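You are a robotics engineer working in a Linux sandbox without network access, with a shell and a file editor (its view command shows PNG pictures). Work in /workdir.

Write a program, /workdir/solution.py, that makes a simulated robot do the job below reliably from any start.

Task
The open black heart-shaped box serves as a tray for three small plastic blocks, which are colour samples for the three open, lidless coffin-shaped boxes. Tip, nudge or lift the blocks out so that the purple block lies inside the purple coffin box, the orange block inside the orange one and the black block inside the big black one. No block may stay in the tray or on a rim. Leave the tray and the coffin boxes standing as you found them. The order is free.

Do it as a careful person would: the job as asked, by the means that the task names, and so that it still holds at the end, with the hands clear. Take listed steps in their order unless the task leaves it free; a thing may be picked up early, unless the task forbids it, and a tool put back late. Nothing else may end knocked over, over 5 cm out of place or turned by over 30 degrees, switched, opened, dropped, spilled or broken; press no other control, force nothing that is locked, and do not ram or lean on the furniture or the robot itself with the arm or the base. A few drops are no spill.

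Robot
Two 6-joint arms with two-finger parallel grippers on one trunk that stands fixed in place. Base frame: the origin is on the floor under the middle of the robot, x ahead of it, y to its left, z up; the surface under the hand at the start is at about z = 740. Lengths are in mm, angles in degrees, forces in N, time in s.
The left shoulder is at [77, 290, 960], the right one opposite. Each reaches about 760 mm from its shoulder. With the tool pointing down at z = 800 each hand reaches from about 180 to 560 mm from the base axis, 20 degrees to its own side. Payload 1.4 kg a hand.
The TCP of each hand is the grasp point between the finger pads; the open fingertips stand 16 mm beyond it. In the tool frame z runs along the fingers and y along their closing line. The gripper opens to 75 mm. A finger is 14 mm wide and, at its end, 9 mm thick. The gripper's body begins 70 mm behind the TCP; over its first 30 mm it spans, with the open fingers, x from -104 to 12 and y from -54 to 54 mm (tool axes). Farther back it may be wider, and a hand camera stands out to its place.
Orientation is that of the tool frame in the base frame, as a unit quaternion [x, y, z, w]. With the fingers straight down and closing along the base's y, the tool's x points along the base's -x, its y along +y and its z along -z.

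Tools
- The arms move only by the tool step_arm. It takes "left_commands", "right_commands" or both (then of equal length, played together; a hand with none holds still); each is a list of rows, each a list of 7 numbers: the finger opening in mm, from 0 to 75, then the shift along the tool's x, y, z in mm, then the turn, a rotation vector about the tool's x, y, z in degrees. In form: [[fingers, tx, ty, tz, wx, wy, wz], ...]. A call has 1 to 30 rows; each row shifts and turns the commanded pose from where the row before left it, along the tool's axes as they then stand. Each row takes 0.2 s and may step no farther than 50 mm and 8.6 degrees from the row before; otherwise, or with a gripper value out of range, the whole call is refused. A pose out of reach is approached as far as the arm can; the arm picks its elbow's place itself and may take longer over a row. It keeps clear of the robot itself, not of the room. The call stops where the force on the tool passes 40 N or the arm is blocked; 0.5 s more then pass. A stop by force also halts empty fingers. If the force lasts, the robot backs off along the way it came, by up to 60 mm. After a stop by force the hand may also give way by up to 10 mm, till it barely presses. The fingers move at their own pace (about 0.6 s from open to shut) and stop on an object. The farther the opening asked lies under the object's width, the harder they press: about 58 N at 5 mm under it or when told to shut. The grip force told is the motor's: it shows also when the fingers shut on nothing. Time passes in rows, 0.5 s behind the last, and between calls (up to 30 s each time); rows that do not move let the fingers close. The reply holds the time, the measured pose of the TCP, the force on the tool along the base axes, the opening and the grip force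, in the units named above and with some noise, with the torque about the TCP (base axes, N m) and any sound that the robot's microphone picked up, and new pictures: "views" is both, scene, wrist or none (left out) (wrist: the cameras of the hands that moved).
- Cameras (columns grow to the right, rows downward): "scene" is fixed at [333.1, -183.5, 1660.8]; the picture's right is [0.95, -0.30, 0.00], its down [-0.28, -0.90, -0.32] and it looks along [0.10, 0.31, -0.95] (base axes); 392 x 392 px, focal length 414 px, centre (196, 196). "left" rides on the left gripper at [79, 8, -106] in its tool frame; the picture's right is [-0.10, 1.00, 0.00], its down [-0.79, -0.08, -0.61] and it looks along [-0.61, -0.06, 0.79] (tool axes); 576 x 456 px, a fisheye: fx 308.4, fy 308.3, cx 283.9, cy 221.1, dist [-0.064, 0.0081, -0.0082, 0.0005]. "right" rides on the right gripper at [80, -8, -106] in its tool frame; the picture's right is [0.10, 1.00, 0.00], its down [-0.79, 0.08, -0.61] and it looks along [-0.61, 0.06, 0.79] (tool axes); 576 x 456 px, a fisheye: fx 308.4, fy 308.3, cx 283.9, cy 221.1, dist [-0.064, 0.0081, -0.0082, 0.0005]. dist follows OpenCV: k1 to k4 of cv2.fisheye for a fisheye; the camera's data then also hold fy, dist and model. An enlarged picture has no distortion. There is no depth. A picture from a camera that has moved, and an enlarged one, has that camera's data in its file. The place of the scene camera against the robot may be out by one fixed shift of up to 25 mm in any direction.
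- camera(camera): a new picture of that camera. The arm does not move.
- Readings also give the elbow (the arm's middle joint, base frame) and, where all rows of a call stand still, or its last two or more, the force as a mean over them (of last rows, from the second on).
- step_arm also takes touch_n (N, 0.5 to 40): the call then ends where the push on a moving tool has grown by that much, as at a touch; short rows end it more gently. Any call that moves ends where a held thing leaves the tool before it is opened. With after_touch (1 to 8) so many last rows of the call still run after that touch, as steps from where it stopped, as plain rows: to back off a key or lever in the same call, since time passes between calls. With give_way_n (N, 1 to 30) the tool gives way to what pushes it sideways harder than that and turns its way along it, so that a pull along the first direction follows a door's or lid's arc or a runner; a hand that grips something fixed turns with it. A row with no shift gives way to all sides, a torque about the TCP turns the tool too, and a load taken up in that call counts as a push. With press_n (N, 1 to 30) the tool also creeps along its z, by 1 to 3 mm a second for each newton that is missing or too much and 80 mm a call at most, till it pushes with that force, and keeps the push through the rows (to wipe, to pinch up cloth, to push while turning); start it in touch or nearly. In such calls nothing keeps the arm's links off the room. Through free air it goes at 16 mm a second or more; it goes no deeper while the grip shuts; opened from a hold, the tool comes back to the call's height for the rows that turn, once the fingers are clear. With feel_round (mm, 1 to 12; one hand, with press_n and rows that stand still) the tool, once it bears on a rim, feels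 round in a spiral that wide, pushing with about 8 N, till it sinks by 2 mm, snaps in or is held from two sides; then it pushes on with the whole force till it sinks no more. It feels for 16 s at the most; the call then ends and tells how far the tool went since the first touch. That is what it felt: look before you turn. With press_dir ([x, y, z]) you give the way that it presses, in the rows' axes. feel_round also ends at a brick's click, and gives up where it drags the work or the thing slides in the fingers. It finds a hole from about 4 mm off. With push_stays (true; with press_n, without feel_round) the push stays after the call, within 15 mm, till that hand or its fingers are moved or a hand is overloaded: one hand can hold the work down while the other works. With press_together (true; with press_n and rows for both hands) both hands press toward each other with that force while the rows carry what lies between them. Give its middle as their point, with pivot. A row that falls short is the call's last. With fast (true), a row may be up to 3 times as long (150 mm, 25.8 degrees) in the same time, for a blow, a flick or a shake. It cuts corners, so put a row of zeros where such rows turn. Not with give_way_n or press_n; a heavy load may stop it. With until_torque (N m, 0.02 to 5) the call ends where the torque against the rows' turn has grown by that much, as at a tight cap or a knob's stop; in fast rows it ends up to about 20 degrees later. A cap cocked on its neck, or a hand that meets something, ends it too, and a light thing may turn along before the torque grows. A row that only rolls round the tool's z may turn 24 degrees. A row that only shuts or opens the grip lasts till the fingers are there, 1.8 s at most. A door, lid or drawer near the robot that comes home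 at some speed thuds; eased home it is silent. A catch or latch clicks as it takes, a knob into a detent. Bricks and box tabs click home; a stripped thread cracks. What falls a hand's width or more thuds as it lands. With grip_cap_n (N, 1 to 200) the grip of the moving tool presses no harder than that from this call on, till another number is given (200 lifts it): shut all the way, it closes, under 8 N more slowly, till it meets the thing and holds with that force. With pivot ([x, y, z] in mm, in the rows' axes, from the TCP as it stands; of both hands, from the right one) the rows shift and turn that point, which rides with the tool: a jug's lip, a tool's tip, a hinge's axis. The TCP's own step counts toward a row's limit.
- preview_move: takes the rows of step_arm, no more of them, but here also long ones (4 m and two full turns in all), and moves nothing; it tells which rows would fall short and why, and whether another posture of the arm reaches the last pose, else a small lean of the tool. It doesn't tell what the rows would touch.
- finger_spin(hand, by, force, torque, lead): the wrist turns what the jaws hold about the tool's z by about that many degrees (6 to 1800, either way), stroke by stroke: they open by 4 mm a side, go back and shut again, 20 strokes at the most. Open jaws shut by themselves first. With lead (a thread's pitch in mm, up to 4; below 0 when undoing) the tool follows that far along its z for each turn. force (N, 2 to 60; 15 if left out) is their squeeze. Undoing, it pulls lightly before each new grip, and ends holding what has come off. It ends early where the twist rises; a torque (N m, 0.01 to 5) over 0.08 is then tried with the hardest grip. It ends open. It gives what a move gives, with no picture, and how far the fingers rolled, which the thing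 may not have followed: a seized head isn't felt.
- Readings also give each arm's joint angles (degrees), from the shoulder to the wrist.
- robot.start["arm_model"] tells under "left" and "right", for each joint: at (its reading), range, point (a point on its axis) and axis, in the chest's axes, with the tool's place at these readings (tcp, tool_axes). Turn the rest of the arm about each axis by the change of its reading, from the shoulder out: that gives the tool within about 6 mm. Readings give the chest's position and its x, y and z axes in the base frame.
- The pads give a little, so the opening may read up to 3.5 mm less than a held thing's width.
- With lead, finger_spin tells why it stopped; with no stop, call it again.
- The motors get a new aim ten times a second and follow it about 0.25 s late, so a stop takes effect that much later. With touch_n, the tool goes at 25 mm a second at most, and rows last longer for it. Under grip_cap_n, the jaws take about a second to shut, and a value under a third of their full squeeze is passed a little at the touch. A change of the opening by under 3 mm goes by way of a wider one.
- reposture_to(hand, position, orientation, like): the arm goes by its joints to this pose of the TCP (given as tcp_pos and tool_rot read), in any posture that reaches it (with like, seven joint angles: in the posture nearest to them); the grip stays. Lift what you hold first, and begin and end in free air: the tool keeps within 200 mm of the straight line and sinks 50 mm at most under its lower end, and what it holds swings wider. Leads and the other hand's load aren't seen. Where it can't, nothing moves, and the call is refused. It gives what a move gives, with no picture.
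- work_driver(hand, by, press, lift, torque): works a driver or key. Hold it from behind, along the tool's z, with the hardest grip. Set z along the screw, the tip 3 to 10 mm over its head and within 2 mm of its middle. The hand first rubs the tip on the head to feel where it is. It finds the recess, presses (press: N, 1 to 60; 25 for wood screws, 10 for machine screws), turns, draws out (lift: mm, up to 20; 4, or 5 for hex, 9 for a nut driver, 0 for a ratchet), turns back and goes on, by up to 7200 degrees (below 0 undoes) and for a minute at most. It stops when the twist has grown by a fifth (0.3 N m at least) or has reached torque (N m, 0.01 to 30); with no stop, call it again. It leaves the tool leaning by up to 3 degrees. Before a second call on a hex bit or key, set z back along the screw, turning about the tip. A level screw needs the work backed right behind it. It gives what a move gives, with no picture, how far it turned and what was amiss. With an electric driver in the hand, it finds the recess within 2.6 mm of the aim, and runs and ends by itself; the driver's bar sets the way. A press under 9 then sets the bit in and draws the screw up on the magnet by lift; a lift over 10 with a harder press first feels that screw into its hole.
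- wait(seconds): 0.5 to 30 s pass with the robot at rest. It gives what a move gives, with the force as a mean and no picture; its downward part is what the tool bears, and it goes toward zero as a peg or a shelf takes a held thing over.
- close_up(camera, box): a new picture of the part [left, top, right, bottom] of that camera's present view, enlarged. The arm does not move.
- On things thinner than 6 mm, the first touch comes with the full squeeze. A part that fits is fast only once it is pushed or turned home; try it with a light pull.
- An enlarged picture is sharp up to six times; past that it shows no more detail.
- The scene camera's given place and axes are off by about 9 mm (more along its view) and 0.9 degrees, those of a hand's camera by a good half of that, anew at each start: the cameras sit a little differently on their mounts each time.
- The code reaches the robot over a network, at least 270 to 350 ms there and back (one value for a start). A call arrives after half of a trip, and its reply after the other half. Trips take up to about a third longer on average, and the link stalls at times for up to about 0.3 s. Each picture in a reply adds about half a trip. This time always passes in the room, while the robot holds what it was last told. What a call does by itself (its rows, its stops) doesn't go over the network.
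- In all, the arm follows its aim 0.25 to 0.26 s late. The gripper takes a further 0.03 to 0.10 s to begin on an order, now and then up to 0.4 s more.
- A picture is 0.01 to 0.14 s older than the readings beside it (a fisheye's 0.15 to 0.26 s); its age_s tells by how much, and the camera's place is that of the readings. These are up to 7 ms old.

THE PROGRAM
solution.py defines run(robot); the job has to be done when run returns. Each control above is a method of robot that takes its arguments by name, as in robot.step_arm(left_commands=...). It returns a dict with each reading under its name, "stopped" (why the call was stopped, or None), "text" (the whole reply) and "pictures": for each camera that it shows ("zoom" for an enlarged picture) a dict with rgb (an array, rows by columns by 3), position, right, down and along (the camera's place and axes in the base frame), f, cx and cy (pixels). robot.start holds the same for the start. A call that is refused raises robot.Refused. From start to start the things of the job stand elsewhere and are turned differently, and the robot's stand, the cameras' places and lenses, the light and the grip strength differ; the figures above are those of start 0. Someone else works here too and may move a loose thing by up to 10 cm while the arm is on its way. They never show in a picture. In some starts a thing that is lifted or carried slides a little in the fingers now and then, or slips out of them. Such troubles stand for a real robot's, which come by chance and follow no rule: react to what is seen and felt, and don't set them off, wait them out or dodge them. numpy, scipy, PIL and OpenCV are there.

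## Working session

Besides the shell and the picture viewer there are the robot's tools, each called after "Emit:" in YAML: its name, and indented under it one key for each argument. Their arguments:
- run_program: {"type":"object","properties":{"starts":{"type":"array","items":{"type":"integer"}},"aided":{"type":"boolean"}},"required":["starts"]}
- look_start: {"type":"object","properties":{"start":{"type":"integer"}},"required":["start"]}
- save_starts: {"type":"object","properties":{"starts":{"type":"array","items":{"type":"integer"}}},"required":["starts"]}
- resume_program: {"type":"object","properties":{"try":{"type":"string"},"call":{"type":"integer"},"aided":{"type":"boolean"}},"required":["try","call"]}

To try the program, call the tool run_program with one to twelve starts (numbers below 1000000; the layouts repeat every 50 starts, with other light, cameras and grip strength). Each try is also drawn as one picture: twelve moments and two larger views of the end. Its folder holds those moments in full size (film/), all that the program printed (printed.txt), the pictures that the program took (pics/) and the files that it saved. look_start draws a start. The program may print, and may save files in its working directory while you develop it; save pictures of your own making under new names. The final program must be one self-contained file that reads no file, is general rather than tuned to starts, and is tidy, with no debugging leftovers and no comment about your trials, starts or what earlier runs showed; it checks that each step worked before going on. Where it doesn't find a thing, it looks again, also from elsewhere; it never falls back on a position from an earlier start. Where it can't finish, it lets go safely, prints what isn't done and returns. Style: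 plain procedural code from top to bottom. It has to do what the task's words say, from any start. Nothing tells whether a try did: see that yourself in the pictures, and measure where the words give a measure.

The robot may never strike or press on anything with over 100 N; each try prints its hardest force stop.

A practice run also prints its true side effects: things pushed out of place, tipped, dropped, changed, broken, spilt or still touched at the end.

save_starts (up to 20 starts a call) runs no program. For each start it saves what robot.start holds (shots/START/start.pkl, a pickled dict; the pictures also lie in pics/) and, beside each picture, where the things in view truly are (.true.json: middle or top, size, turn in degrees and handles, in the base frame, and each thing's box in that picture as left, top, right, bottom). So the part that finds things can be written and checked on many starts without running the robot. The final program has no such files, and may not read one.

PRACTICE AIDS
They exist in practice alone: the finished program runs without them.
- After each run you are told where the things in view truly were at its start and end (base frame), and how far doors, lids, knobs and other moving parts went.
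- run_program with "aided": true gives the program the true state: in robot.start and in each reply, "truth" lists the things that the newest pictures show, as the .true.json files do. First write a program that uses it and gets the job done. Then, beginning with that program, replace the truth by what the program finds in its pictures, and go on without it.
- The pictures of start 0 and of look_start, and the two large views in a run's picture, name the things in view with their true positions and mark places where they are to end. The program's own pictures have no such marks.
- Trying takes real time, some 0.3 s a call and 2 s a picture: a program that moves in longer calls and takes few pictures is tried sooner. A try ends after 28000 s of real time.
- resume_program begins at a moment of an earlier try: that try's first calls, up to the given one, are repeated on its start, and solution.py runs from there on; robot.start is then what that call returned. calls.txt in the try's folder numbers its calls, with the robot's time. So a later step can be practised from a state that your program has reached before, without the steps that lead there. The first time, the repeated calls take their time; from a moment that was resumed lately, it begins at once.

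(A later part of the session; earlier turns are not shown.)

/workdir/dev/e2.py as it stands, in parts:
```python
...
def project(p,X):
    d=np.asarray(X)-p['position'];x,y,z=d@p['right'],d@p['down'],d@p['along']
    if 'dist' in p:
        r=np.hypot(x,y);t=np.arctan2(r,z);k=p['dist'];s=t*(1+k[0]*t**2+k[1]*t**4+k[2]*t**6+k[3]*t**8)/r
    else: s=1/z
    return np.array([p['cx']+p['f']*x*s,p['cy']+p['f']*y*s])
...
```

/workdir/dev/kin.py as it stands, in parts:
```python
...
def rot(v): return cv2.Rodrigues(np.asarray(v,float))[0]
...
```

```bash
cd /workdir/dev; sed -i "s/;print('move'.*$//; s/^        print(k,pitch.*$//" e2.py; cat kin.py e2.py > ../solution.py; cat > mos.py <<'E'
import cv2,numpy as np
def mosaic(ims,cols,size=480,name='/workdir/m.png',gamma=1):
    out=[]
    for i in ims:
        s=size/max(i.shape[:2]);i=cv2.resize(i,None,fx=s,fy=s,interpolation=cv2.INTER_AREA if s<1 else cv2.INTER_CUBIC)
        if i.ndim==2:i=np.dstack([i]*3)
        out.append(np.pad(i[:size,:size],((0,max(0,size-i.shape[0])),(0,max(0,size-i.shape[1])),(0,0))))
    while len(out)%cols: out.append(out[0]*0)
    m=np.vstack([np.hstack(out[i:i+cols]) for i in range(0,len(out),cols)])
    m=(255*(m/255.)**gamma).astype(np.uint8)
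    cv2.imwrite(name,m[...,::-1])
E
python3 -c "
from mos import *
import pickle
L=pickle.load(open('../runs/006_start27/log.pkl','rb'))
mosaic([p['rgb'] for t,r,_ in L[6:] for p in r['pictures'].values()],4,440)
"
```

```text
(no output)
```

View /workdir/m.png

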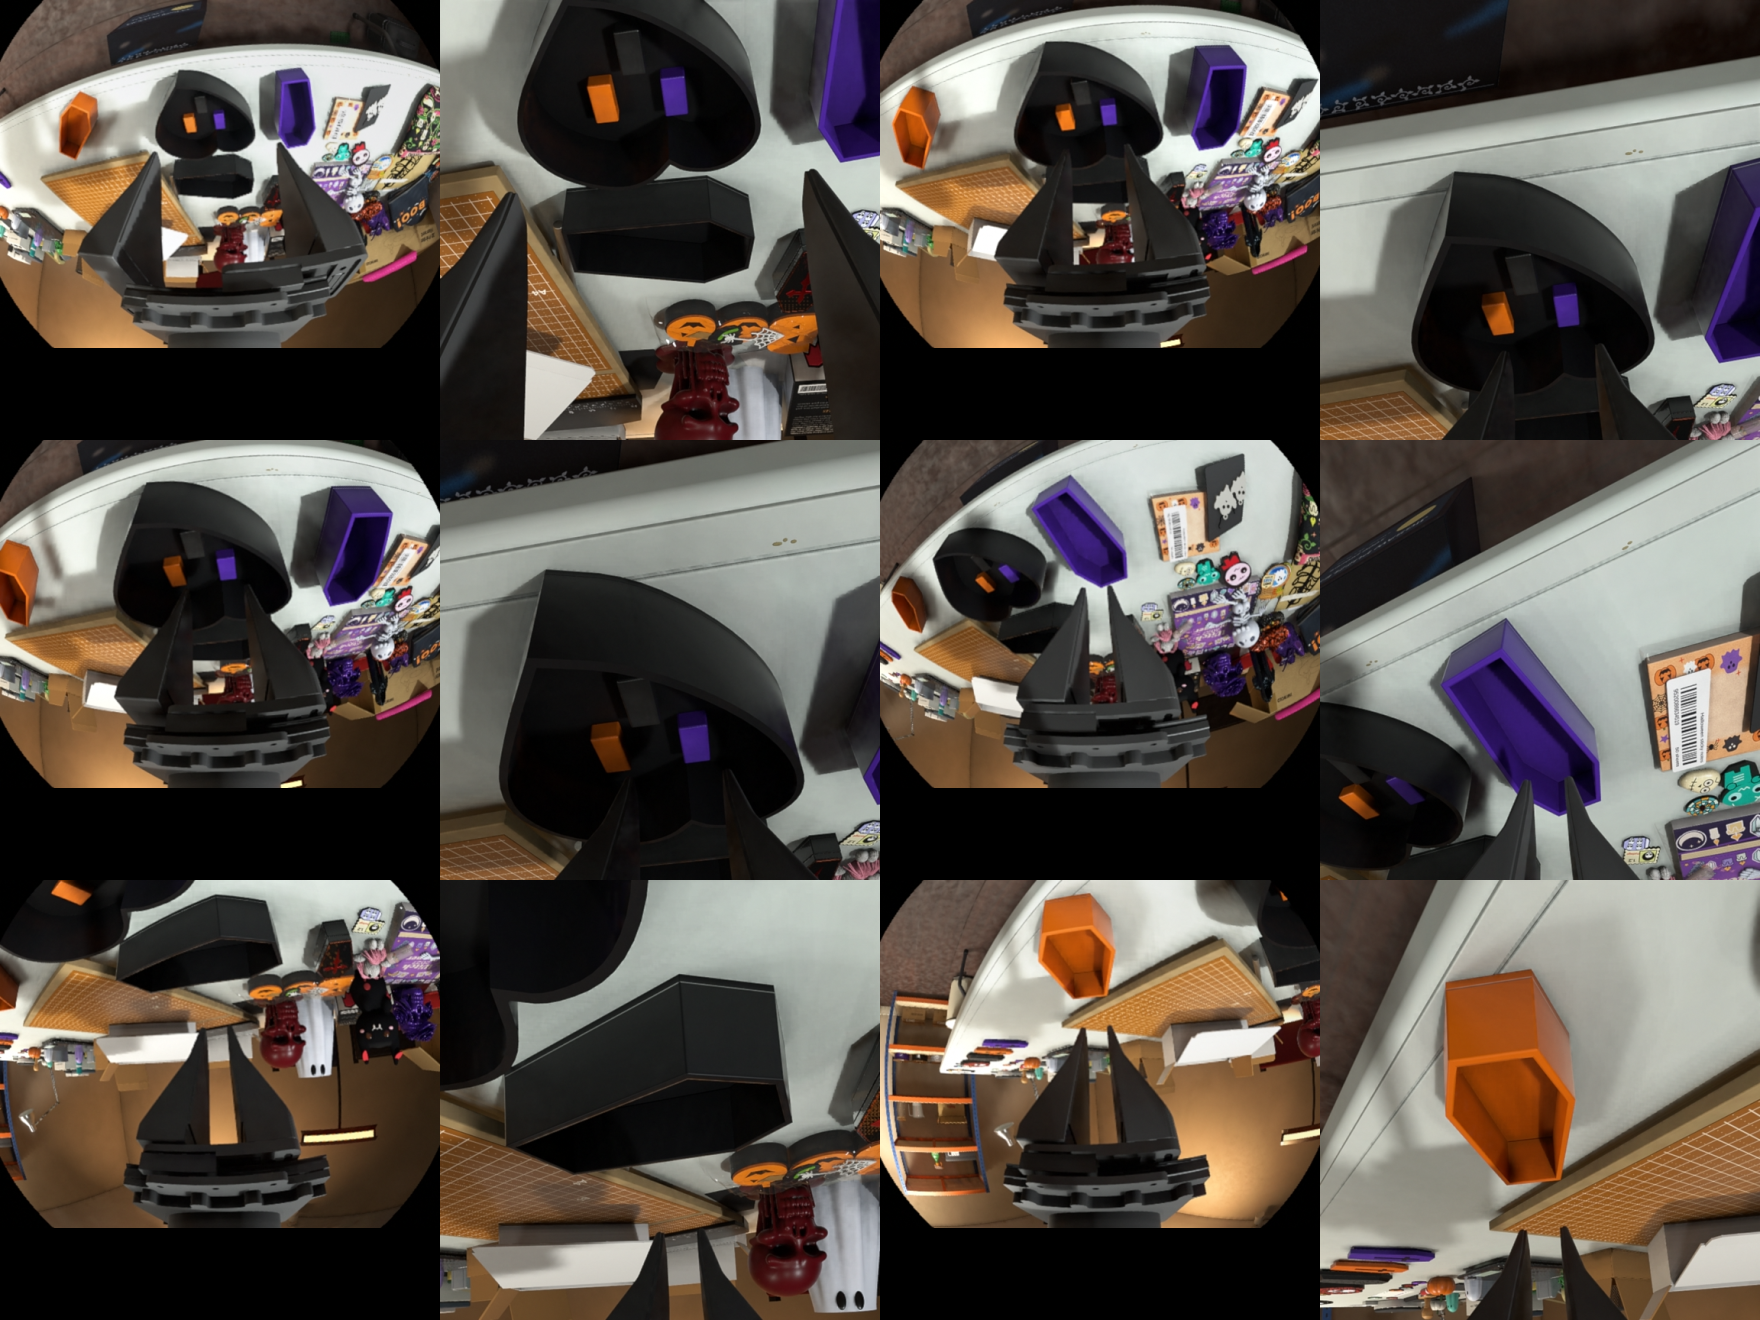

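Emit:
run_program:
  starts: [0,5,8,14,33]
  aided: true

```text
start 0: the program ran to its end; ended at 28 s after 21 calls; force stops 0; side effects: none; picture: runs/007_start0/film.png
truly, at the start (base frame, mm): broken-off print support middle [488.0, 49.0, 748.0], turned -45.0 degrees; coffin box middle [620.0, -65.0, 759.0], turned 49.0 degrees; broken-off print support middle [523.0, 42.0, 748.0], turned -45.0 degrees; small coffin box middle [588.0, 123.0, 755.0], turned -135.0 degrees; broken-off print support middle [495.0, 14.0, 748.0], turned -45.0 degrees; small coffin box middle [371.0, -61.0, 755.0], turned 31.0 degrees; heart box middle [496.0, 43.0, 761.0], turned -135.0 degrees; tuck of the large white mailer box middle [551.0, -196.0, 806.0], turned to 86.0 degrees (shut 0.0, open 90.0); right dust flap of the large white mailer box middle [467.0, -364.0, 844.0], turned to 125.0 degrees (shut 0.0, open 200.0); lid of the large white mailer box middle [554.0, -256.0, 817.0], turned to 192.4 degrees (shut 0.0, open 205.0); steel rod middle [563.0, -142.0, 744.0], turned -135.0 degrees; small coffin box lid middle [128.0, -407.0, 745.0], turned -135.0 degrees; sticky note pack middle [676.0, 167.0, 744.0], turned -135.0 degrees
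truly, at the end (base frame, mm): broken-off print support middle [488.0, 49.0, 748.0], turned -45.0 degrees; coffin box middle [620.0, -65.0, 759.0], turned 49.0 degrees; broken-off print support middle [523.0, 42.0, 748.0], turned -45.0 degrees; small coffin box middle [588.0, 123.0, 755.0], turned -135.0 degrees; broken-off print support middle [495.0, 14.0, 748.0], turned -45.0 degrees; small coffin box middle [371.0, -61.0, 755.0], turned 31.0 degrees; right dust flap of the large white mailer box middle [467.0, -364.0, 844.0], turned to 125.0 degrees (shut 0.0, open 200.0); heart box middle [496.0, 43.0, 761.0], turned -135.0 degrees; right dust flap of the brown mailer box middle [412.0, -547.0, 810.0], turned to 96.0 degrees (shut 0.0, open 200.0); lid of the large white mailer box middle [554.0, -256.0, 817.0], turned to 192.4 degrees (shut 0.0, open 205.0); tuck of the brown mailer box middle [503.0, -551.0, 884.0], turned to 78.0 degrees (shut 0.0, open 90.0); power key of the postal scale middle [261.0, -537.0, 759.0], slid to -0.0 (shut 0.0, open 2.0); large white mailer box middle [559.0, -361.0, 794.0], turned -177.0 degrees; small coffin box lid middle [128.0, -407.0, 745.0], turned -135.0 degrees; tuck of the large white mailer box middle [551.0, -196.0, 806.0], turned to 86.0 degrees (shut 0.0, open 90.0); lid of the brown mailer box middle [496.0, -558.0, 834.0], turned to 104.0 degrees (shut 0.0, open 205.0)
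truly, parts that move: tuck of the large white mailer box turns from 0 (shut) to 90 (open) degrees: 86 at the start, 86 to 86 on the way, 86 at the end; right dust flap of the large white mailer box turns from 0 (shut) to 200 (open) degrees: 125 at the start, 125 to 125 on the way, 125 at the end; lid of the large white mailer box turns from 0 (shut) to 205 (open) degrees: 192.4 at the start, 192.4 to 192.4 on the way, 192.4 at the end; right dust flap of the brown mailer box turns from 0 (shut) to 200 (open) degrees: 96 at the start, 96 to 96 on the way, 96 at the end; tuck of the brown mailer box turns from 0 (shut) to 90 (open) degrees: 78 at the start, 78 to 78 on the way, 78 at the end; power key of the postal scale slides from 0 (shut) to 2 (open) mm: -0 at the start, -0 to -0 on the way, -0 at the end; lid of the brown mailer box turns from 0 (shut) to 205 (open) degrees: 104 at the start, 104 to 104 on the way, 104 at the end; pill case lid turns from 0 (shut) to 115 (open) degrees: -0 at the start, -0 to -0 on the way, -0 at the end

start 5: the program ran to its end; ended at 27 s after 21 calls; force stops 0; side effects: none; picture: runs/007_start5/film.png
truly, at the start (base frame, mm): broken-off print support middle [488.0, 50.0, 748.0], turned -45.0 degrees; coffin box middle [589.0, -53.0, 759.0], turned -45.0 degrees; broken-off print support middle [523.0, 43.0, 748.0], turned -45.0 degrees; small coffin box middle [619.0, 97.0, 755.0], turned -135.0 degrees; broken-off print support middle [495.0, 14.0, 748.0], turned -45.0 degrees; small coffin box middle [371.0, -59.0, 755.0], turned -86.0 degrees; tuck of the large white mailer box middle [551.0, -196.0, 806.0], turned to 86.0 degrees (shut 0.0, open 90.0); heart box middle [496.0, 43.0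, 761.0], turned -135.0 degrees; lid of the large white mailer box middle [554.0, -256.0, 817.0], turned to 192.4 degrees (shut 0.0, open 205.0); right dust flap of the large white mailer box middle [467.0, -363.0, 844.0], turned to 125.0 degrees (shut 0.0, open 200.0); steel rod middle [563.0, -142.0, 744.0], turned -135.0 degrees; gridded measuring board middle [551.0, -317.0, 752.0], turned -130.0 degrees; large white mailer box middle [559.0, -361.0, 794.0], turned -177.0 degrees; left dust flap of the large white mailer box middle [640.0, -355.0, 848.0], turned to 96.0 degrees (shut 0.0, open 200.0); small coffin box lid middle [128.0, -407.0, 745.0], turned -135.0 degrees; sticky note pack middle [676.0, 167.0, 744.0], turned -135.0 degrees
truly, at the end (base frame, mm): broken-off print support middle [488.0, 50.0, 748.0], turned -45.0 degrees; coffin box middle [589.0, -53.0, 759.0], turned -45.0 degrees; broken-off print support middle [523.0, 43.0, 748.0], turned -45.0 degrees; small coffin box middle [619.0, 97.0, 755.0], turned -135.0 degrees; broken-off print support middle [495.0, 14.0, 748.0], turned -45.0 degrees; small coffin box middle [371.0, -59.0, 755.0], turned -86.0 degrees; right dust flap of the large white mailer box middle [467.0, -363.0, 844.0], turned to 125.0 degrees (shut 0.0, open 200.0); heart box middle [496.0, 43.0, 761.0], turned -135.0 degrees; right dust flap of the brown mailer box middle [412.0, -547.0, 810.0], turned to 96.0 degrees (shut 0.0, open 200.0); lid of the large white mailer box middle [554.0, -256.0, 817.0], turned to 192.4 degrees (shut 0.0, open 205.0); tuck of the brown mailer box middle [503.0, -551.0, 884.0], turned to 78.0 degrees (shut 0.0, open 90.0); power key of the postal scale middle [261.0, -537.0, 759.0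], slid to -0.0 (shut 0.0, open 2.0); large white mailer box middle [559.0, -361.0, 794.0], turned -177.0 degrees; tuck of the large white mailer box middle [551.0, -196.0, 806.0], turned to 86.0 degrees (shut 0.0, open 90.0); lid of the brown mailer box middle [496.0, -558.0, 834.0], turned to 104.0 degrees (shut 0.0, open 205.0); small coffin box lid middle [128.0, -407.0, 745.0], turned -135.0 degrees
truly, parts that move: tuck of the large white mailer box turns from 0 (shut) to 90 (open) degrees: 86 at the start, 86 to 86 on the way, 86 at the end; lid of the large white mailer box turns from 0 (shut) to 205 (open) degrees: 192.4 at the start, 192.4 to 192.4 on the way, 192.4 at the end; right dust flap of the large white mailer box turns from 0 (shut) to 200 (open) degrees: 125 at the start, 125 to 125 on the way, 125 at the end; left dust flap of the large white mailer box turns from 0 (shut) to 200 (open) degrees: 96 at the start, 96 to 96 on the way, 96 at the end; right dust flap of the brown mailer box turns from 0 (shut) to 200 (open) degrees: 96 at the start, 96 to 96 on the way, 96 at the end; tuck of the brown mailer box turns from 0 (shut) to 90 (open) degrees: 78 at the start, 78 to 78 on the way, 78 at the end; power key of the postal scale slides from 0 (shut) to 2 (open) mm: -0 at the start, -0 to -0 on the way, -0 at the end; lid of the brown mailer box turns from 0 (shut) to 205 (open) degrees: 104 at the start, 104 to 104 on the way, 104 at the end

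start 8: the program ran to its end; ended at 27 s after 21 calls; force stops 0; side effects: none; picture: runs/007_start8/film.png
truly, at the start (base frame, mm): broken-off print support middle [559.0, 50.0, 748.0], turned -45.0 degrees; coffin box middle [660.0, -53.0, 759.0], turned -45.0 degrees; broken-off print support middle [594.0, 43.0, 748.0], turned -45.0 degrees; small coffin box middle [674.0, 108.0, 755.0], turned -147.0 degrees; broken-off print support middle [566.0, 14.0, 748.0], turned -45.0 degrees; small coffin box middle [471.0, -39.0, 755.0], turned 41.0 degrees; heart box middle [567.0, 43.0, 761.0], turned -135.0 degrees; right dust flap of the large white mailer box middle [538.0, -363.0, 844.0], turned to 125.0 degrees (shut 0.0, open 200.0); small coffin box lid middle [199.0, -407.0, 745.0], turned -135.0 degrees; tuck of the large white mailer box middle [621.0, -196.0, 806.0], turned to 86.0 degrees (shut 0.0, open 90.0); lid of the large white mailer box middle [624.0, -256.0, 817.0], turned to 192.4 degrees (shut 0.0, open 205.0); steel rod middle [634.0, -142.0, 744.0], turned -135.0 degrees; large white mailer box middle [629.0, -361.0, 794.0], turned -177.0 degrees
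truly, at the end (base frame, mm): broken-off print support middle [559.0, 50.0, 748.0], turned -45.0 degrees; coffin box middle [660.0, -53.0, 759.0], turned -45.0 degrees; broken-off print support middle [594.0, 43.0, 748.0], turned -45.0 degrees; small coffin box middle [674.0, 108.0, 755.0], turned -147.0 degrees; broken-off print support middle [566.0, 14.0, 748.0], turned -45.0 degrees; small coffin box middle [471.0, -39.0, 755.0], turned 41.0 degrees; right dust flap of the large white mailer box middle [538.0, -363.0, 844.0], turned to 125.0 degrees (shut 0.0, open 200.0); heart box middle [567.0, 43.0, 761.0], turned -135.0 degrees; small coffin box lid middle [199.0, -407.0, 745.0], turned -135.0 degrees; power key of the postal scale middle [332.0, -537.0, 759.0], slid to -0.0 (shut 0.0, open 2.0); right dust flap of the brown mailer box middle [483.0, -547.0, 810.0], turned to 96.0 degrees (shut 0.0, open 200.0); small coffin box lid middle [126.0, -480.0, 745.0], turned -135.0 degrees; tuck of the brown mailer box middle [574.0, -551.0, 884.0], turned to 78.0 degrees (shut 0.0, open 90.0); lid of the large white mailer box middle [624.0, -256.0, 817.0], turned to 192.4 degrees (shut 0.0, open 205.0); lid of the brown mailer box middle [567.0, -558.0, 834.0], turned to 104.0 degrees (shut 0.0, open 205.0); postal scale tare button middle [254.0, -614.0, 759.0], slid to -0.0 (shut 0.0, open 2.0)
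truly, parts that move: right dust flap of the large white mailer box turns from 0 (shut) to 200 (open) degrees: 125 at the start, 125 to 125 on the way, 125 at the end; tuck of the large white mailer box turns from 0 (shut) to 90 (open) degrees: 86 at the start, 86 to 86 on the way, 86 at the end; lid of the large white mailer box turns from 0 (shut) to 205 (open) degrees: 192.4 at the start, 192.4 to 192.4 on the way, 192.4 at the end; power key of the postal scale slides from 0 (shut) to 2 (open) mm: -0 at the start, -0 to -0 on the way, -0 at the end; right dust flap of the brown mailer box turns from 0 (shut) to 200 (open) degrees: 96 at the start, 96 to 96 on the way, 96 at the end; tuck of the brown mailer box turns from 0 (shut) to 90 (open) degrees: 78 at the start, 78 to 78 on the way, 78 at the end; lid of the brown mailer box turns from 0 (shut) to 205 (open) degrees: 104 at the start, 104 to 104 on the way, 104 at the end; postal scale tare button slides from 0 (shut) to 2 (open) mm: -0 at the start, -0 to -0 on the way, -0 at the end

start 14: the program ran to its end; ended at 28 s after 21 calls; force stops 0; side effects: none; picture: runs/007_start14/film.png
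truly, at the start (base frame, mm): broken-off print support middle [488.0, -21.0, 748.0], turned -45.0 degrees; coffin box middle [589.0, -124.0, 759.0], turned -45.0 degrees; broken-off print support middle [523.0, -28.0, 748.0], turned -45.0 degrees; small coffin box middle [615.0, 36.0, 755.0], turned 41.0 degrees; broken-off print support middle [495.0, -57.0, 748.0], turned -45.0 degrees; small coffin box middle [330.0, -161.0, 755.0], turned 81.0 degrees; right dust flap of the large white mailer box middle [467.0, -434.0, 844.0], turned to 125.0 degrees (shut 0.0, open 200.0); tuck of the large white mailer box middle [551.0, -267.0, 806.0], turned to 86.0 degrees (shut 0.0, open 90.0); lid of the large white mailer box middle [554.0, -327.0, 817.0], turned to 192.4 degrees (shut 0.0, open 205.0); heart box middle [496.0, -28.0, 761.0], turned -135.0 degrees; steel rod middle [563.0, -213.0, 744.0], turned -135.0 degrees; large white mailer box middle [559.0, -432.0, 794.0], turned -177.0 degrees; gridded measuring board middle [551.0, -388.0, 752.0], turned -130.0 degrees; left dust flap of the large white mailer box middle [640.0, -426.0, 848.0], turned to 96.0 degrees (shut 0.0, open 200.0); small coffin box lid middle [128.0, -478.0, 745.0], turned -135.0 degrees; sticky note pack middle [676.0, 96.0, 744.0], turned -135.0 degrees
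truly, at the end (base frame, mm): broken-off print support middle [488.0, -21.0, 748.0], turned -45.0 degrees; coffin box middle [589.0, -124.0, 759.0], turned -45.0 degrees; broken-off print support middle [523.0, -28.0, 748.0], turned -45.0 degrees; small coffin box middle [615.0, 36.0, 755.0], turned 41.0 degrees; broken-off print support middle [495.0, -57.0, 748.0], turned -45.0 degrees; small coffin box middle [330.0, -161.0, 755.0], turned 81.0 degrees; right dust flap of the large white mailer box middle [467.0, -434.0, 844.0], turned to 125.0 degrees (shut 0.0, open 200.0); heart box middle [496.0, -28.0, 761.0], turned -135.0 degrees; lid of the large white mailer box middle [554.0, -327.0, 817.0], turned to 192.4 degrees (shut 0.0, open 205.0); tuck of the large white mailer box middle [551.0, -267.0, 806.0], turned to 86.0 degrees (shut 0.0, open 90.0); large white mailer box middle [559.0, -432.0, 794.0], turned -177.0 degrees; sticky note pack middle [676.0, 96.0, 744.0], turned -135.0 degrees; ghost earrings on card middle [692.0, 147.0, 747.0], turned -135.0 degrees; gridded measuring board middle [551.0, -388.0, 752.0], turned -130.0 degrees; small coffin box lid middle [128.0, -478.0, 745.0], turned -135.0 degrees; right dust flap of the brown mailer box middle [412.0, -618.0, 810.0], turned to 96.0 degrees (shut 0.0, open 200.0)
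truly, parts that move: right dust flap of the large white mailer box turns from 0 (shut) to 200 (open) degrees: 125 at the start, 125 to 125 on the way, 125 at the end; tuck of the large white mailer box turns from 0 (shut) to 90 (open) degrees: 86 at the start, 86 to 86 on the way, 86 at the end; lid of the large white mailer box turns from 0 (shut) to 205 (open) degrees: 192.4 at the start, 192.4 to 192.4 on the way, 192.4 at the end; left dust flap of the large white mailer box turns from 0 (shut) to 200 (open) degrees: 96 at the start, 96 to 96 on the way, 96 at the end; right dust flap of the brown mailer box turns from 0 (shut) to 200 (open) degrees: 96 at the start, 96 to 96 on the way, 96 at the end; tuck of the brown mailer box turns from 0 (shut) to 90 (open) degrees: 78 at the start, 78 to 78 on the way, 78 at the end; power key of the postal scale slides from 0 (shut) to 2 (open) mm: -0 at the start, -0 to -0 on the way, -0 at the end; pill case lid turns from 0 (shut) to 115 (open) degrees: -0 at the start, -0 to -0 on the way, -0 at the end

start 33: the program ran to its end; ended at 27 s after 21 calls; force stops 0; side effects: none; picture: runs/007_start33/film.png
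truly, at the start (base frame, mm): broken-off print support middle [559.0, 50.0, 748.0], turned -45.0 degrees; coffin box middle [684.0, -58.0, 759.0], turned -131.0 degrees; broken-off print support middle [594.0, 43.0, 748.0], turned -45.0 degrees; small coffin box middle [652.0, 150.0, 755.0], turned -140.0 degrees; broken-off print support middle [566.0, 14.0, 748.0], turned -45.0 degrees; small coffin box middle [457.0, -56.0, 755.0], turned 138.0 degrees; right dust flap of the large white mailer box middle [538.0, -363.0, 844.0], turned to 125.0 degrees (shut 0.0, open 200.0); small coffin box lid middle [199.0, -407.0, 745.0], turned -135.0 degrees; tuck of the large white mailer box middle [621.0, -196.0, 806.0], turned to 86.0 degrees (shut 0.0, open 90.0); heart box middle [567.0, 43.0, 761.0], turned -135.0 degrees; lid of the large white mailer box middle [624.0, -256.0, 817.0], turned to 192.4 degrees (shut 0.0, open 205.0); steel rod middle [634.0, -142.0, 744.0], turned -135.0 degrees; gridded measuring board middle [622.0, -317.0, 752.0], turned -130.0 degrees; large white mailer box middle [629.0, -361.0, 794.0], turned -177.0 degrees; small coffin box lid middle [126.0, -480.0, 745.0], turned -135.0 degrees
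truly, at the end (base frame, mm): broken-off print support middle [559.0, 50.0, 748.0], turned -45.0 degrees; coffin box middle [684.0, -58.0, 759.0], turned -131.0 degrees; broken-off print support middle [594.0, 43.0, 748.0], turned -45.0 degrees; small coffin box middle [652.0, 150.0, 755.0], turned -140.0 degrees; broken-off print support middle [566.0, 14.0, 748.0], turned -45.0 degrees; small coffin box middle [457.0, -56.0, 755.0], turned 138.0 degrees; right dust flap of the large white mailer box middle [538.0, -363.0, 844.0], turned to 125.0 degrees (shut 0.0, open 200.0); heart box middle [567.0, 43.0, 761.0], turned -135.0 degrees; small coffin box lid middle [199.0, -407.0, 745.0], turned -135.0 degrees; power key of the postal scale middle [332.0, -537.0, 759.0], slid to -0.0 (shut 0.0, open 2.0); right dust flap of the brown mailer box middle [483.0, -547.0, 810.0], turned to 96.0 degrees (shut 0.0, open 200.0); tuck of the brown mailer box middle [574.0, -551.0, 884.0], turned to 78.0 degrees (shut 0.0, open 90.0); small coffin box lid middle [126.0, -480.0, 745.0], turned -135.0 degrees; lid of the large white mailer box middle [624.0, -256.0, 817.0], turned to 192.4 degrees (shut 0.0, open 205.0); lid of the brown mailer box middle [567.0, -558.0, 834.0], turned to 104.0 degrees (shut 0.0, open 205.0); large white mailer box middle [629.0, -361.0, 794.0], turned -177.0 degrees
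truly, parts that move: right dust flap of the large white mailer box turns from 0 (shut) to 200 (open) degrees: 125 at the start, 125 to 125 on the way, 125 at the end; tuck of the large white mailer box turns from 0 (shut) to 90 (open) degrees: 86 at the start, 86 to 86 on the way, 86 at the end; lid of the large white mailer box turns from 0 (shut) to 205 (open) degrees: 192.4 at the start, 192.4 to 192.4 on the way, 192.4 at the end; power key of the postal scale slides from 0 (shut) to 2 (open) mm: -0 at the start, -0 to -0 on the way, -0 at the end; right dust flap of the brown mailer box turns from 0 (shut) to 200 (open) degrees: 96 at the start, 96 to 96 on the way, 96 at the end; tuck of the brown mailer box turns from 0 (shut) to 90 (open) degrees: 78 at the start, 78 to 78 on the way, 78 at the end; lid of the brown mailer box turns from 0 (shut) to 205 (open) degrees: 104 at the start, 104 to 104 on the way, 104 at the end; postal scale tare button slides from 0 (shut) to 2 (open) mm: -0 at the start, -0 to -0 on the way, -0 at the end
```

```bash
cd /workdir/dev; cat > data.py <<'E'
import pickle,glob,numpy as np,json
def truth(T):
    T=T['things'] if isinstance(T,dict) else T
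    O={};B=[]
    for t in T:
        if t['name']=='heart box':O['tray']=t
        if t['name']=='coffin box':O['black']=t
        if t['name']=='small coffin box':O['purple' if t['size'][1]>112 else 'orange']=t
        if t['name'].startswith('broken'):B.append(t)
    return O,B
def load():
    D={}
    for f in sorted(glob.glob('/workdir/runs/00[67]_*/log.pkl')):
        s=int(f.split('start')[1].split('/')[0]);L=pickle.load(open(f,'rb'))
        O,B=truth(L[0][1]['truth'])
        D[s]=dict(O=O,B=B,start=L[0][1],pics={t:(list(r['pictures'].values())[0],rd) for t,r,rd in L[1:]})
    return D
E
cat > r3.py <<'E'
from kin import *
from data import *
from mos import *
D=load()
def proj(p,X):
    d=X-p['position'];z=d@p['along']
    return np.stack([p['cx']+p['f']*(d@p['right'])/z,p['cy']+p['f']*(d@p['down'])/z],-1)
out=[]
for s,k in[(27,'tray'),(27,'black'),(8,'purple'),(8,'orange')]:
    t=D[s]['O'][k];p=D[s]['pics']['scene_'+k][0];S=5
    a,b=np.meshgrid(np.arange(-90,90,1/S),np.arange(-90,90,1/S))
    R=rot([0,0,np.radians(t['yaw'])]);X=np.stack([a,b,0*a],-1)@R.T+[t['centre'][0],t['centre'][1],t['foot_top_z'][1]]
    uv=proj(p,X).astype(np.float32)
    im=cv2.remap(p['rgb'],uv[...,0]-.5,uv[...,1]-.5,cv2.INTER_CUBIC);im=(255*(im/255.)**.55).astype(np.uint8)
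    for v in range(-80,90,10):
        for w in range(-80,90,10): cv2.circle(im,((v+90)*S,(w+90)*S),1,(0,255,0),-1)
        cv2.putText(im,str(v),((v+90)*S-10,12),0,.4,(255,0,0));cv2.putText(im,str(v),(0,(v+90)*S+4),0,.4,(255,0,0))
    out.append(im)
mosaic(out,2,900)
E
python3 r3.py
```

```text
(no output)
```

View /workdir/m.png

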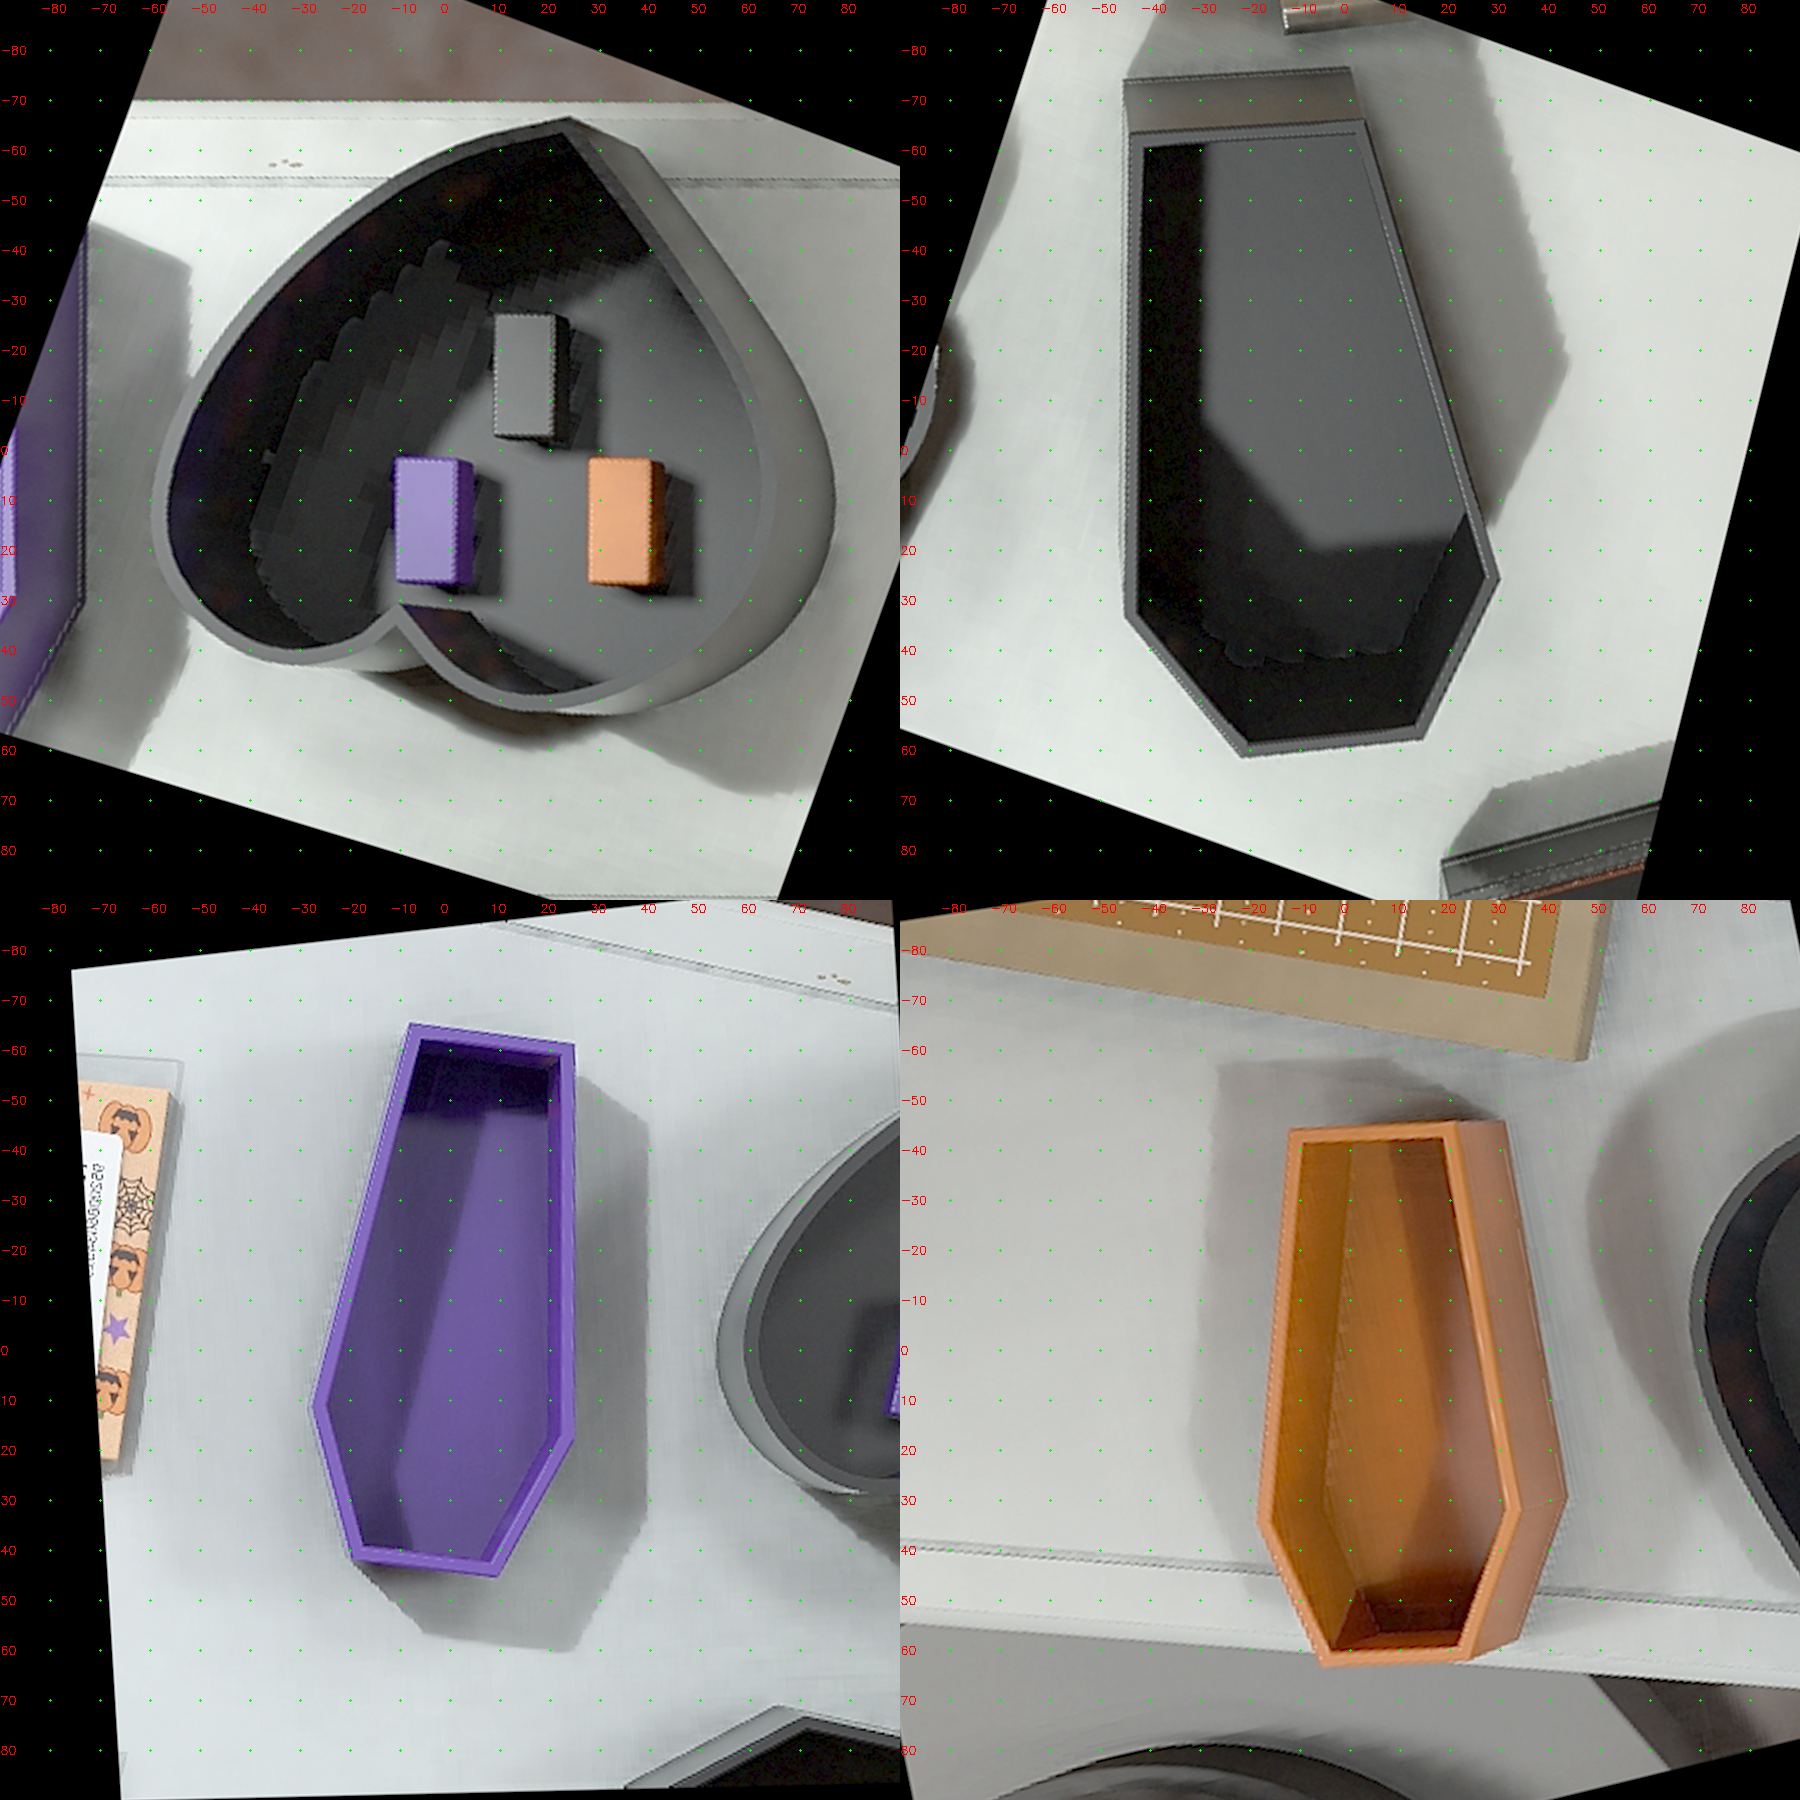

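```bash
cd /workdir/dev; cat > mk0.py <<'E'
import numpy as np,pickle
from scipy.interpolate import splprep,splev
def c(P,sc):
    P=np.array(P,float)/5*sc;return P-(P.max(0)+P.min(0))/2
black=c([(1129,133),(1366,120),(1500,578),(1424,741),(1242,758),(1124,613)],1)
purple=c([(410,1022),(576,1044),(574,1439),(498,1578),(354,1559),(311,1408)],1.02)
orange=c([(1288,1129),(1456,1121),(1523,1509),(1467,1661),(1321,1666),(1258,1521)],1.02)
a=[(570,117),(625,180),(680,248),(728,323),(762,400),(777,480),(770,560),(738,630),(680,683),(605,709),(530,712),(470,692),(428,660),(401,622)]
b=[(401,622),(372,648),(330,663),(280,664),(225,645),(180,603),(157,548),(154,480),(175,405),(222,328),(290,255),(375,194),(470,148),(570,117)]
def rs(p,n):
    t,_=splprep(np.array(p,float).T,s=20);u=np.linspace(0,1,500);q=np.array(splev(u,t)).T
    s=np.r_[0,np.cumsum(np.linalg.norm(np.diff(q,axis=0),axis=1))]
    return np.stack([np.interp(np.linspace(0,s[-1],n+1)[:-1],s,q[:,i]) for i in(0,1)],1)
tray=c(np.vstack([rs(a,16),rs(b,16)]),1)
M=dict(tray=tray,black=black,purple=purple,orange=orange)
for k,v in M.items(): print(k,np.ptp(v,axis=0))
pickle.dump(M,open('shapes0.pkl','wb'))
E
python3 mk0.py
cat > vis.py <<'E'
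from kin import *
from scipy import ndimage
TABLE=740.
_M=pickle.load(open('/workdir/dev/shapes1.pkl' if __import__('os').path.exists('/workdir/dev/shapes1.pkl') else '/workdir/dev/shapes0.pkl','rb'))
BOXES={k:dict(outline=_M[k],height=h,colour=c) for k,h,c in[('tray',42,'black'),('black',38,'black'),('purple',31,'purple'),('orange',31,'orange')]}
WALL=2.8
FLOOR=3.
def rot2(a): return np.array([[np.cos(a),-np.sin(a)],[np.sin(a),np.cos(a)]])
def unit(v): return v/np.maximum(np.linalg.norm(v,axis=-1,keepdims=True),1e-9)
def make_view(pic):
    rgb=pic['rgb'].astype(np.float32)
    return dict(rgb=rgb,C=np.array(pic['position'],float),R=np.array([pic['right'],pic['down'],pic['along']],float),
        f=np.array([pic['f'],pic.get('fy',pic['f'])]),c=np.array([pic['cx'],pic['cy']])-.5,dist=pic.get('dist'),
        free=np.ones(rgb.shape[:2],np.float32),maps={})
def project(view,X):
    d=(np.asarray(X)-view['C'])@view['R'].T
    if view['dist'] is None:
        return d[...,:2]/np.maximum(d[...,2:],1e-3)*view['f']+view['c']
    r=np.maximum(np.linalg.norm(d[...,:2],axis=-1,keepdims=True),1e-6)
    t=np.minimum(np.arctan2(r,d[...,2:]),1.3);k=view['dist'];s=t*t
    return d[...,:2]/r*t*(1+s*(k[0]+s*(k[1]+s*(k[2]+s*k[3]))))*view['f']+view['c']
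def sample(img,uv,border=0):
    uv=np.asarray(uv,np.float32);flat=uv.reshape(-1,2);n=len(flat)
    grid=np.pad(flat,((0,-n%512+512*(n==0)),(0,0))).reshape(-1,512,2)
    out=cv2.remap(img,grid,None,cv2.INTER_LINEAR,borderMode=cv2.BORDER_CONSTANT,borderValue=border)
    return out.reshape((-1,)+img.shape[2:])[:n].reshape(uv.shape[:-1]+img.shape[2:])
def ramp(x,a,b): return np.clip((x-a)/(b-a),0,1)
def likeness(view,colour):
    if colour not in view['maps']:
        rgb=cv2.GaussianBlur(view['rgb'],(0,0),.7)
        grey=rgb.min(2);top=rgb[grey>=np.percentile(grey,92)].mean(0)
        white=view.get('white',top/top.mean())
        r,g,b=np.moveaxis(rgb/white+4,2,0)
        if colour=='orange': m=ramp((r-b)/r,.3,.55)*ramp(g/r,.85,.7)*ramp(g-b,-.02*r,.1*r)*ramp(r,25,50)
        elif colour=='purple': m=ramp((b-g)/b,.15,.35)*ramp(r/b,1.1,.9)*ramp(r-g,-.1*b,.03*b)*ramp(b,12,25)
        else: m=ramp(np.maximum(np.maximum(r,g),b)/max(top.mean(),120),.62,.28)
        view['maps'][colour]=m.astype(np.float32)
    return view['maps'][colour]
def corners(thing,z):
    xy=thing['outline']@rot2(thing['pose'][2]).T+thing['pose'][:2]
    return np.column_stack([xy,np.full(len(xy),z)])
def make_box(name,pose): return dict(BOXES[name],name=name,base=TABLE,pose=np.array(pose,float),hollow=True)
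def search_box(view,name,centre,radius,yaws,step=2.5):
    """best silhouettes as (score, pose)"""
    shape=BOXES[name];mid=TABLE+shape['height']/2;C=view['C']
    like=likeness(view,shape['colour'])*view['free']
    tile=min(radius,.14*np.linalg.norm(C-[*centre,mid]))
    n=int(np.ceil(radius/tile-1e-6));offs=(2*np.arange(n)-n+1)*tile
    found=[]
    for spot in (np.array(centre)+[dx,dy] for dx in offs for dy in offs):
        slant=np.linalg.norm(spot-C[:2])/max(C[2]-mid,1)
        if slant>4 or C[2]-mid<shape['height']: continue
        k=int((85+30*slant)/step);m=int(tile/step)+1
        ax=np.arange(-k-m,k+m+1)*step
        uv=project(view,np.stack(np.broadcast_arrays(spot[0]+ax[None],spot[1]+ax[:,None],mid),-1))
        flat,seen=sample(like,uv),sample(view['free'],uv)
        if flat[k:-k,k:-k].max()<.5: continue
        best=[]
        for yaw in yaws:
            box=make_box(name,[*spot,yaw]);mask=np.zeros((2*k+1,2*k+1),np.uint8)
            for z in np.linspace(TABLE,TABLE+shape['height'],5):
                X=corners(box,z);xy=C[:2]+(X[:,:2]-C[:2])*(C[2]-mid)/(C[2]-z)
                cv2.fillPoly(mask,[np.int32(((xy-spot)/step+k)*16)],1,shift=4)
            din=cv2.distanceTransform(mask,cv2.DIST_L2,3)*step;dout=cv2.distanceTransform(1-mask,cv2.DIST_L2,3)*step
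            parts=[]
            for w in (np.float32(mask*np.where(din<9,1,.3)),np.float32((dout>step)&(dout<9+step))):
                w/=w.sum();cover=cv2.matchTemplate(seen,w,cv2.TM_CCORR)
                parts.append((cv2.matchTemplate(flat,w,cv2.TM_CCORR)/np.maximum(cover,.05),cover))
            score=(parts[0][0]-parts[1][0])*ramp(np.minimum(parts[0][1],parts[1][1]),.25,.65)
            i,j=np.unravel_index(score.argmax(),score.shape)
            best.append((float(score[i,j]),np.array([spot[0]+(j-m)*step,spot[1]+(i-m)*step,yaw])))
        found+=best
    found.sort(key=lambda f:-f[0]);out=[]
    for s,p in found:
        if all(np.linalg.norm(p[:2]-q[:2])>25 or np.cos(p[2]-q[2])<.8 for _,q in out): out.append((s,p))
        if len(out)==4:break
    return out
E
cat > t1.py <<'E'
from vis import *
from data import *
import sys
for s in range(36):
    d=pickle.load(open(f'../shots/{s}/start.pkl','rb'));v=make_view(d['pictures']['scene'])
    O,B=truth(json.load(open(f'../shots/{s}/pics/000_scene.true.json')))
    t0=time.time();o=''
    for k,t in O.items():
        f=search_box(v,k,(500,0),330,np.radians(np.arange(0,360,10)))
        e=[(sc,np.linalg.norm(p[:2]-t['centre'][:2]),(np.degrees(p[2])-t['yaw']+180)%360-180) for sc,p in f]
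        far=[x[0] for x in e if x[1]>60]
        o+=' %s %.2f %3d %4d (%.2f)%s|'%(k[:2],*e[0],far[0] if far else 0,'!' if e[0][1]>40 or abs(e[0][2])>15 else ' ')
    if '!' in o or s<4: print(s,o,'%.1fs'%(time.time()-t0))
E
python3 t1.py
```

```text
tray [124.82162804 119.39074371]
black [ 75.2 127.6]
purple [ 54.06  113.424]
orange [ 54.06 111.18]
0  bl 0.67  41    1 (0.51)!| pu 0.80  39    5 (0.45) | or 0.53 181 -161 (0.53)!| tr 0.64 200   85 (0.64)!| 5.7s
1  bl 0.66  12    5 (0.52) | pu 0.81   8    5 (0.00) | or 0.87  13   -3 (0.44) | tr 0.75  11   -5 (0.00) | 4.7s
2  bl 0.68   8    5 (0.52) | pu 0.80  21   -1 (0.00) | or 0.75  30   -1 (0.52) | tr 0.69  23   -5 (0.00) | 4.8s
3  bl 0.57  23    5 (0.51) | pu 0.91  18   -2 (0.00) | or 0.82  17    2 (0.56) | tr 0.66  24   -5 (0.00) | 5.5s
8  bl 0.66  11    5 (0.55) | pu 0.86  10   -3 (0.35) | or 0.80  11   -1 (0.57) | tr 0.64   7 -115 (0.00)!| 5.5s
9  bl 0.61  35 -165 (0.00)!| pu 0.72  37   -3 (0.40) | or 0.85  26   -1 (0.48) | tr 0.65  20 -115 (0.54)!| 5.3s
10  bl 0.63  39    1 (0.52) | pu 0.47  34   -3 (0.42) | or 0.87  36    4 (0.51) | tr 0.66 178   85 (0.66)!| 5.2s
12  bl 0.70  31   -5 (0.47) | pu 0.74  35   -5 (0.00) | or 0.69  36   -4 (0.48) | tr 0.63  49 -115 (0.57)!| 5.1s
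16  bl 0.68  19    5 (0.53) | pu 0.78  24    5 (0.00) | or 0.68  16   -2 (0.61) | tr 0.68   6 -115 (0.00)!| 5.1s
17  bl 0.63  15    5 (0.50) | pu 0.84  13   -4 (0.00) | or 0.86  13    2 (0.48) | tr 0.68  18 -115 (0.52)!| 5.7s
18  bl 0.59  33   -5 (0.00) | pu 0.78  33    0 (0.00) | or 0.75  25    2 (0.52) | tr 0.63  44 -115 (0.54)!| 5.2s
21  bl 0.64  32 -165 (0.00)!| pu 0.72  15   -5 (0.00) | or 0.79  12   -4 (0.48) | tr 0.61  20 -105 (0.53)!| 5.4s
28  bl 0.62  27    5 (0.54) | pu 0.86  23   -6 (0.00) | or 0.75  26 -177 (0.51)!| tr 0.76  24   -5 (0.00) | 4.8s
30  bl 0.61  22   -5 (0.53) | pu 0.89  21    2 (0.00) | or 0.80  26  178 (0.50)!| tr 0.67  26   -5 (0.00) | 5.0s
31  bl 0.70  13   -4 (0.50) | pu 0.73  13   -5 (0.43) | or 0.74   6 -172 (0.55)!| tr 0.66  13   -5 (0.00) | 5.0s
32  bl 0.65  21   -5 (0.50) | pu 0.89  25    2 (0.00) | or 0.67  27  174 (0.66)!| tr 0.72  22   -5 (0.00) | 5.3s
33  bl 0.70  22    1 (0.52) | pu 0.75  27 -180 (0.00)!| or 0.87  20    2 (0.54) | tr 0.68  16   -5 (0.57) | 5.8s
```

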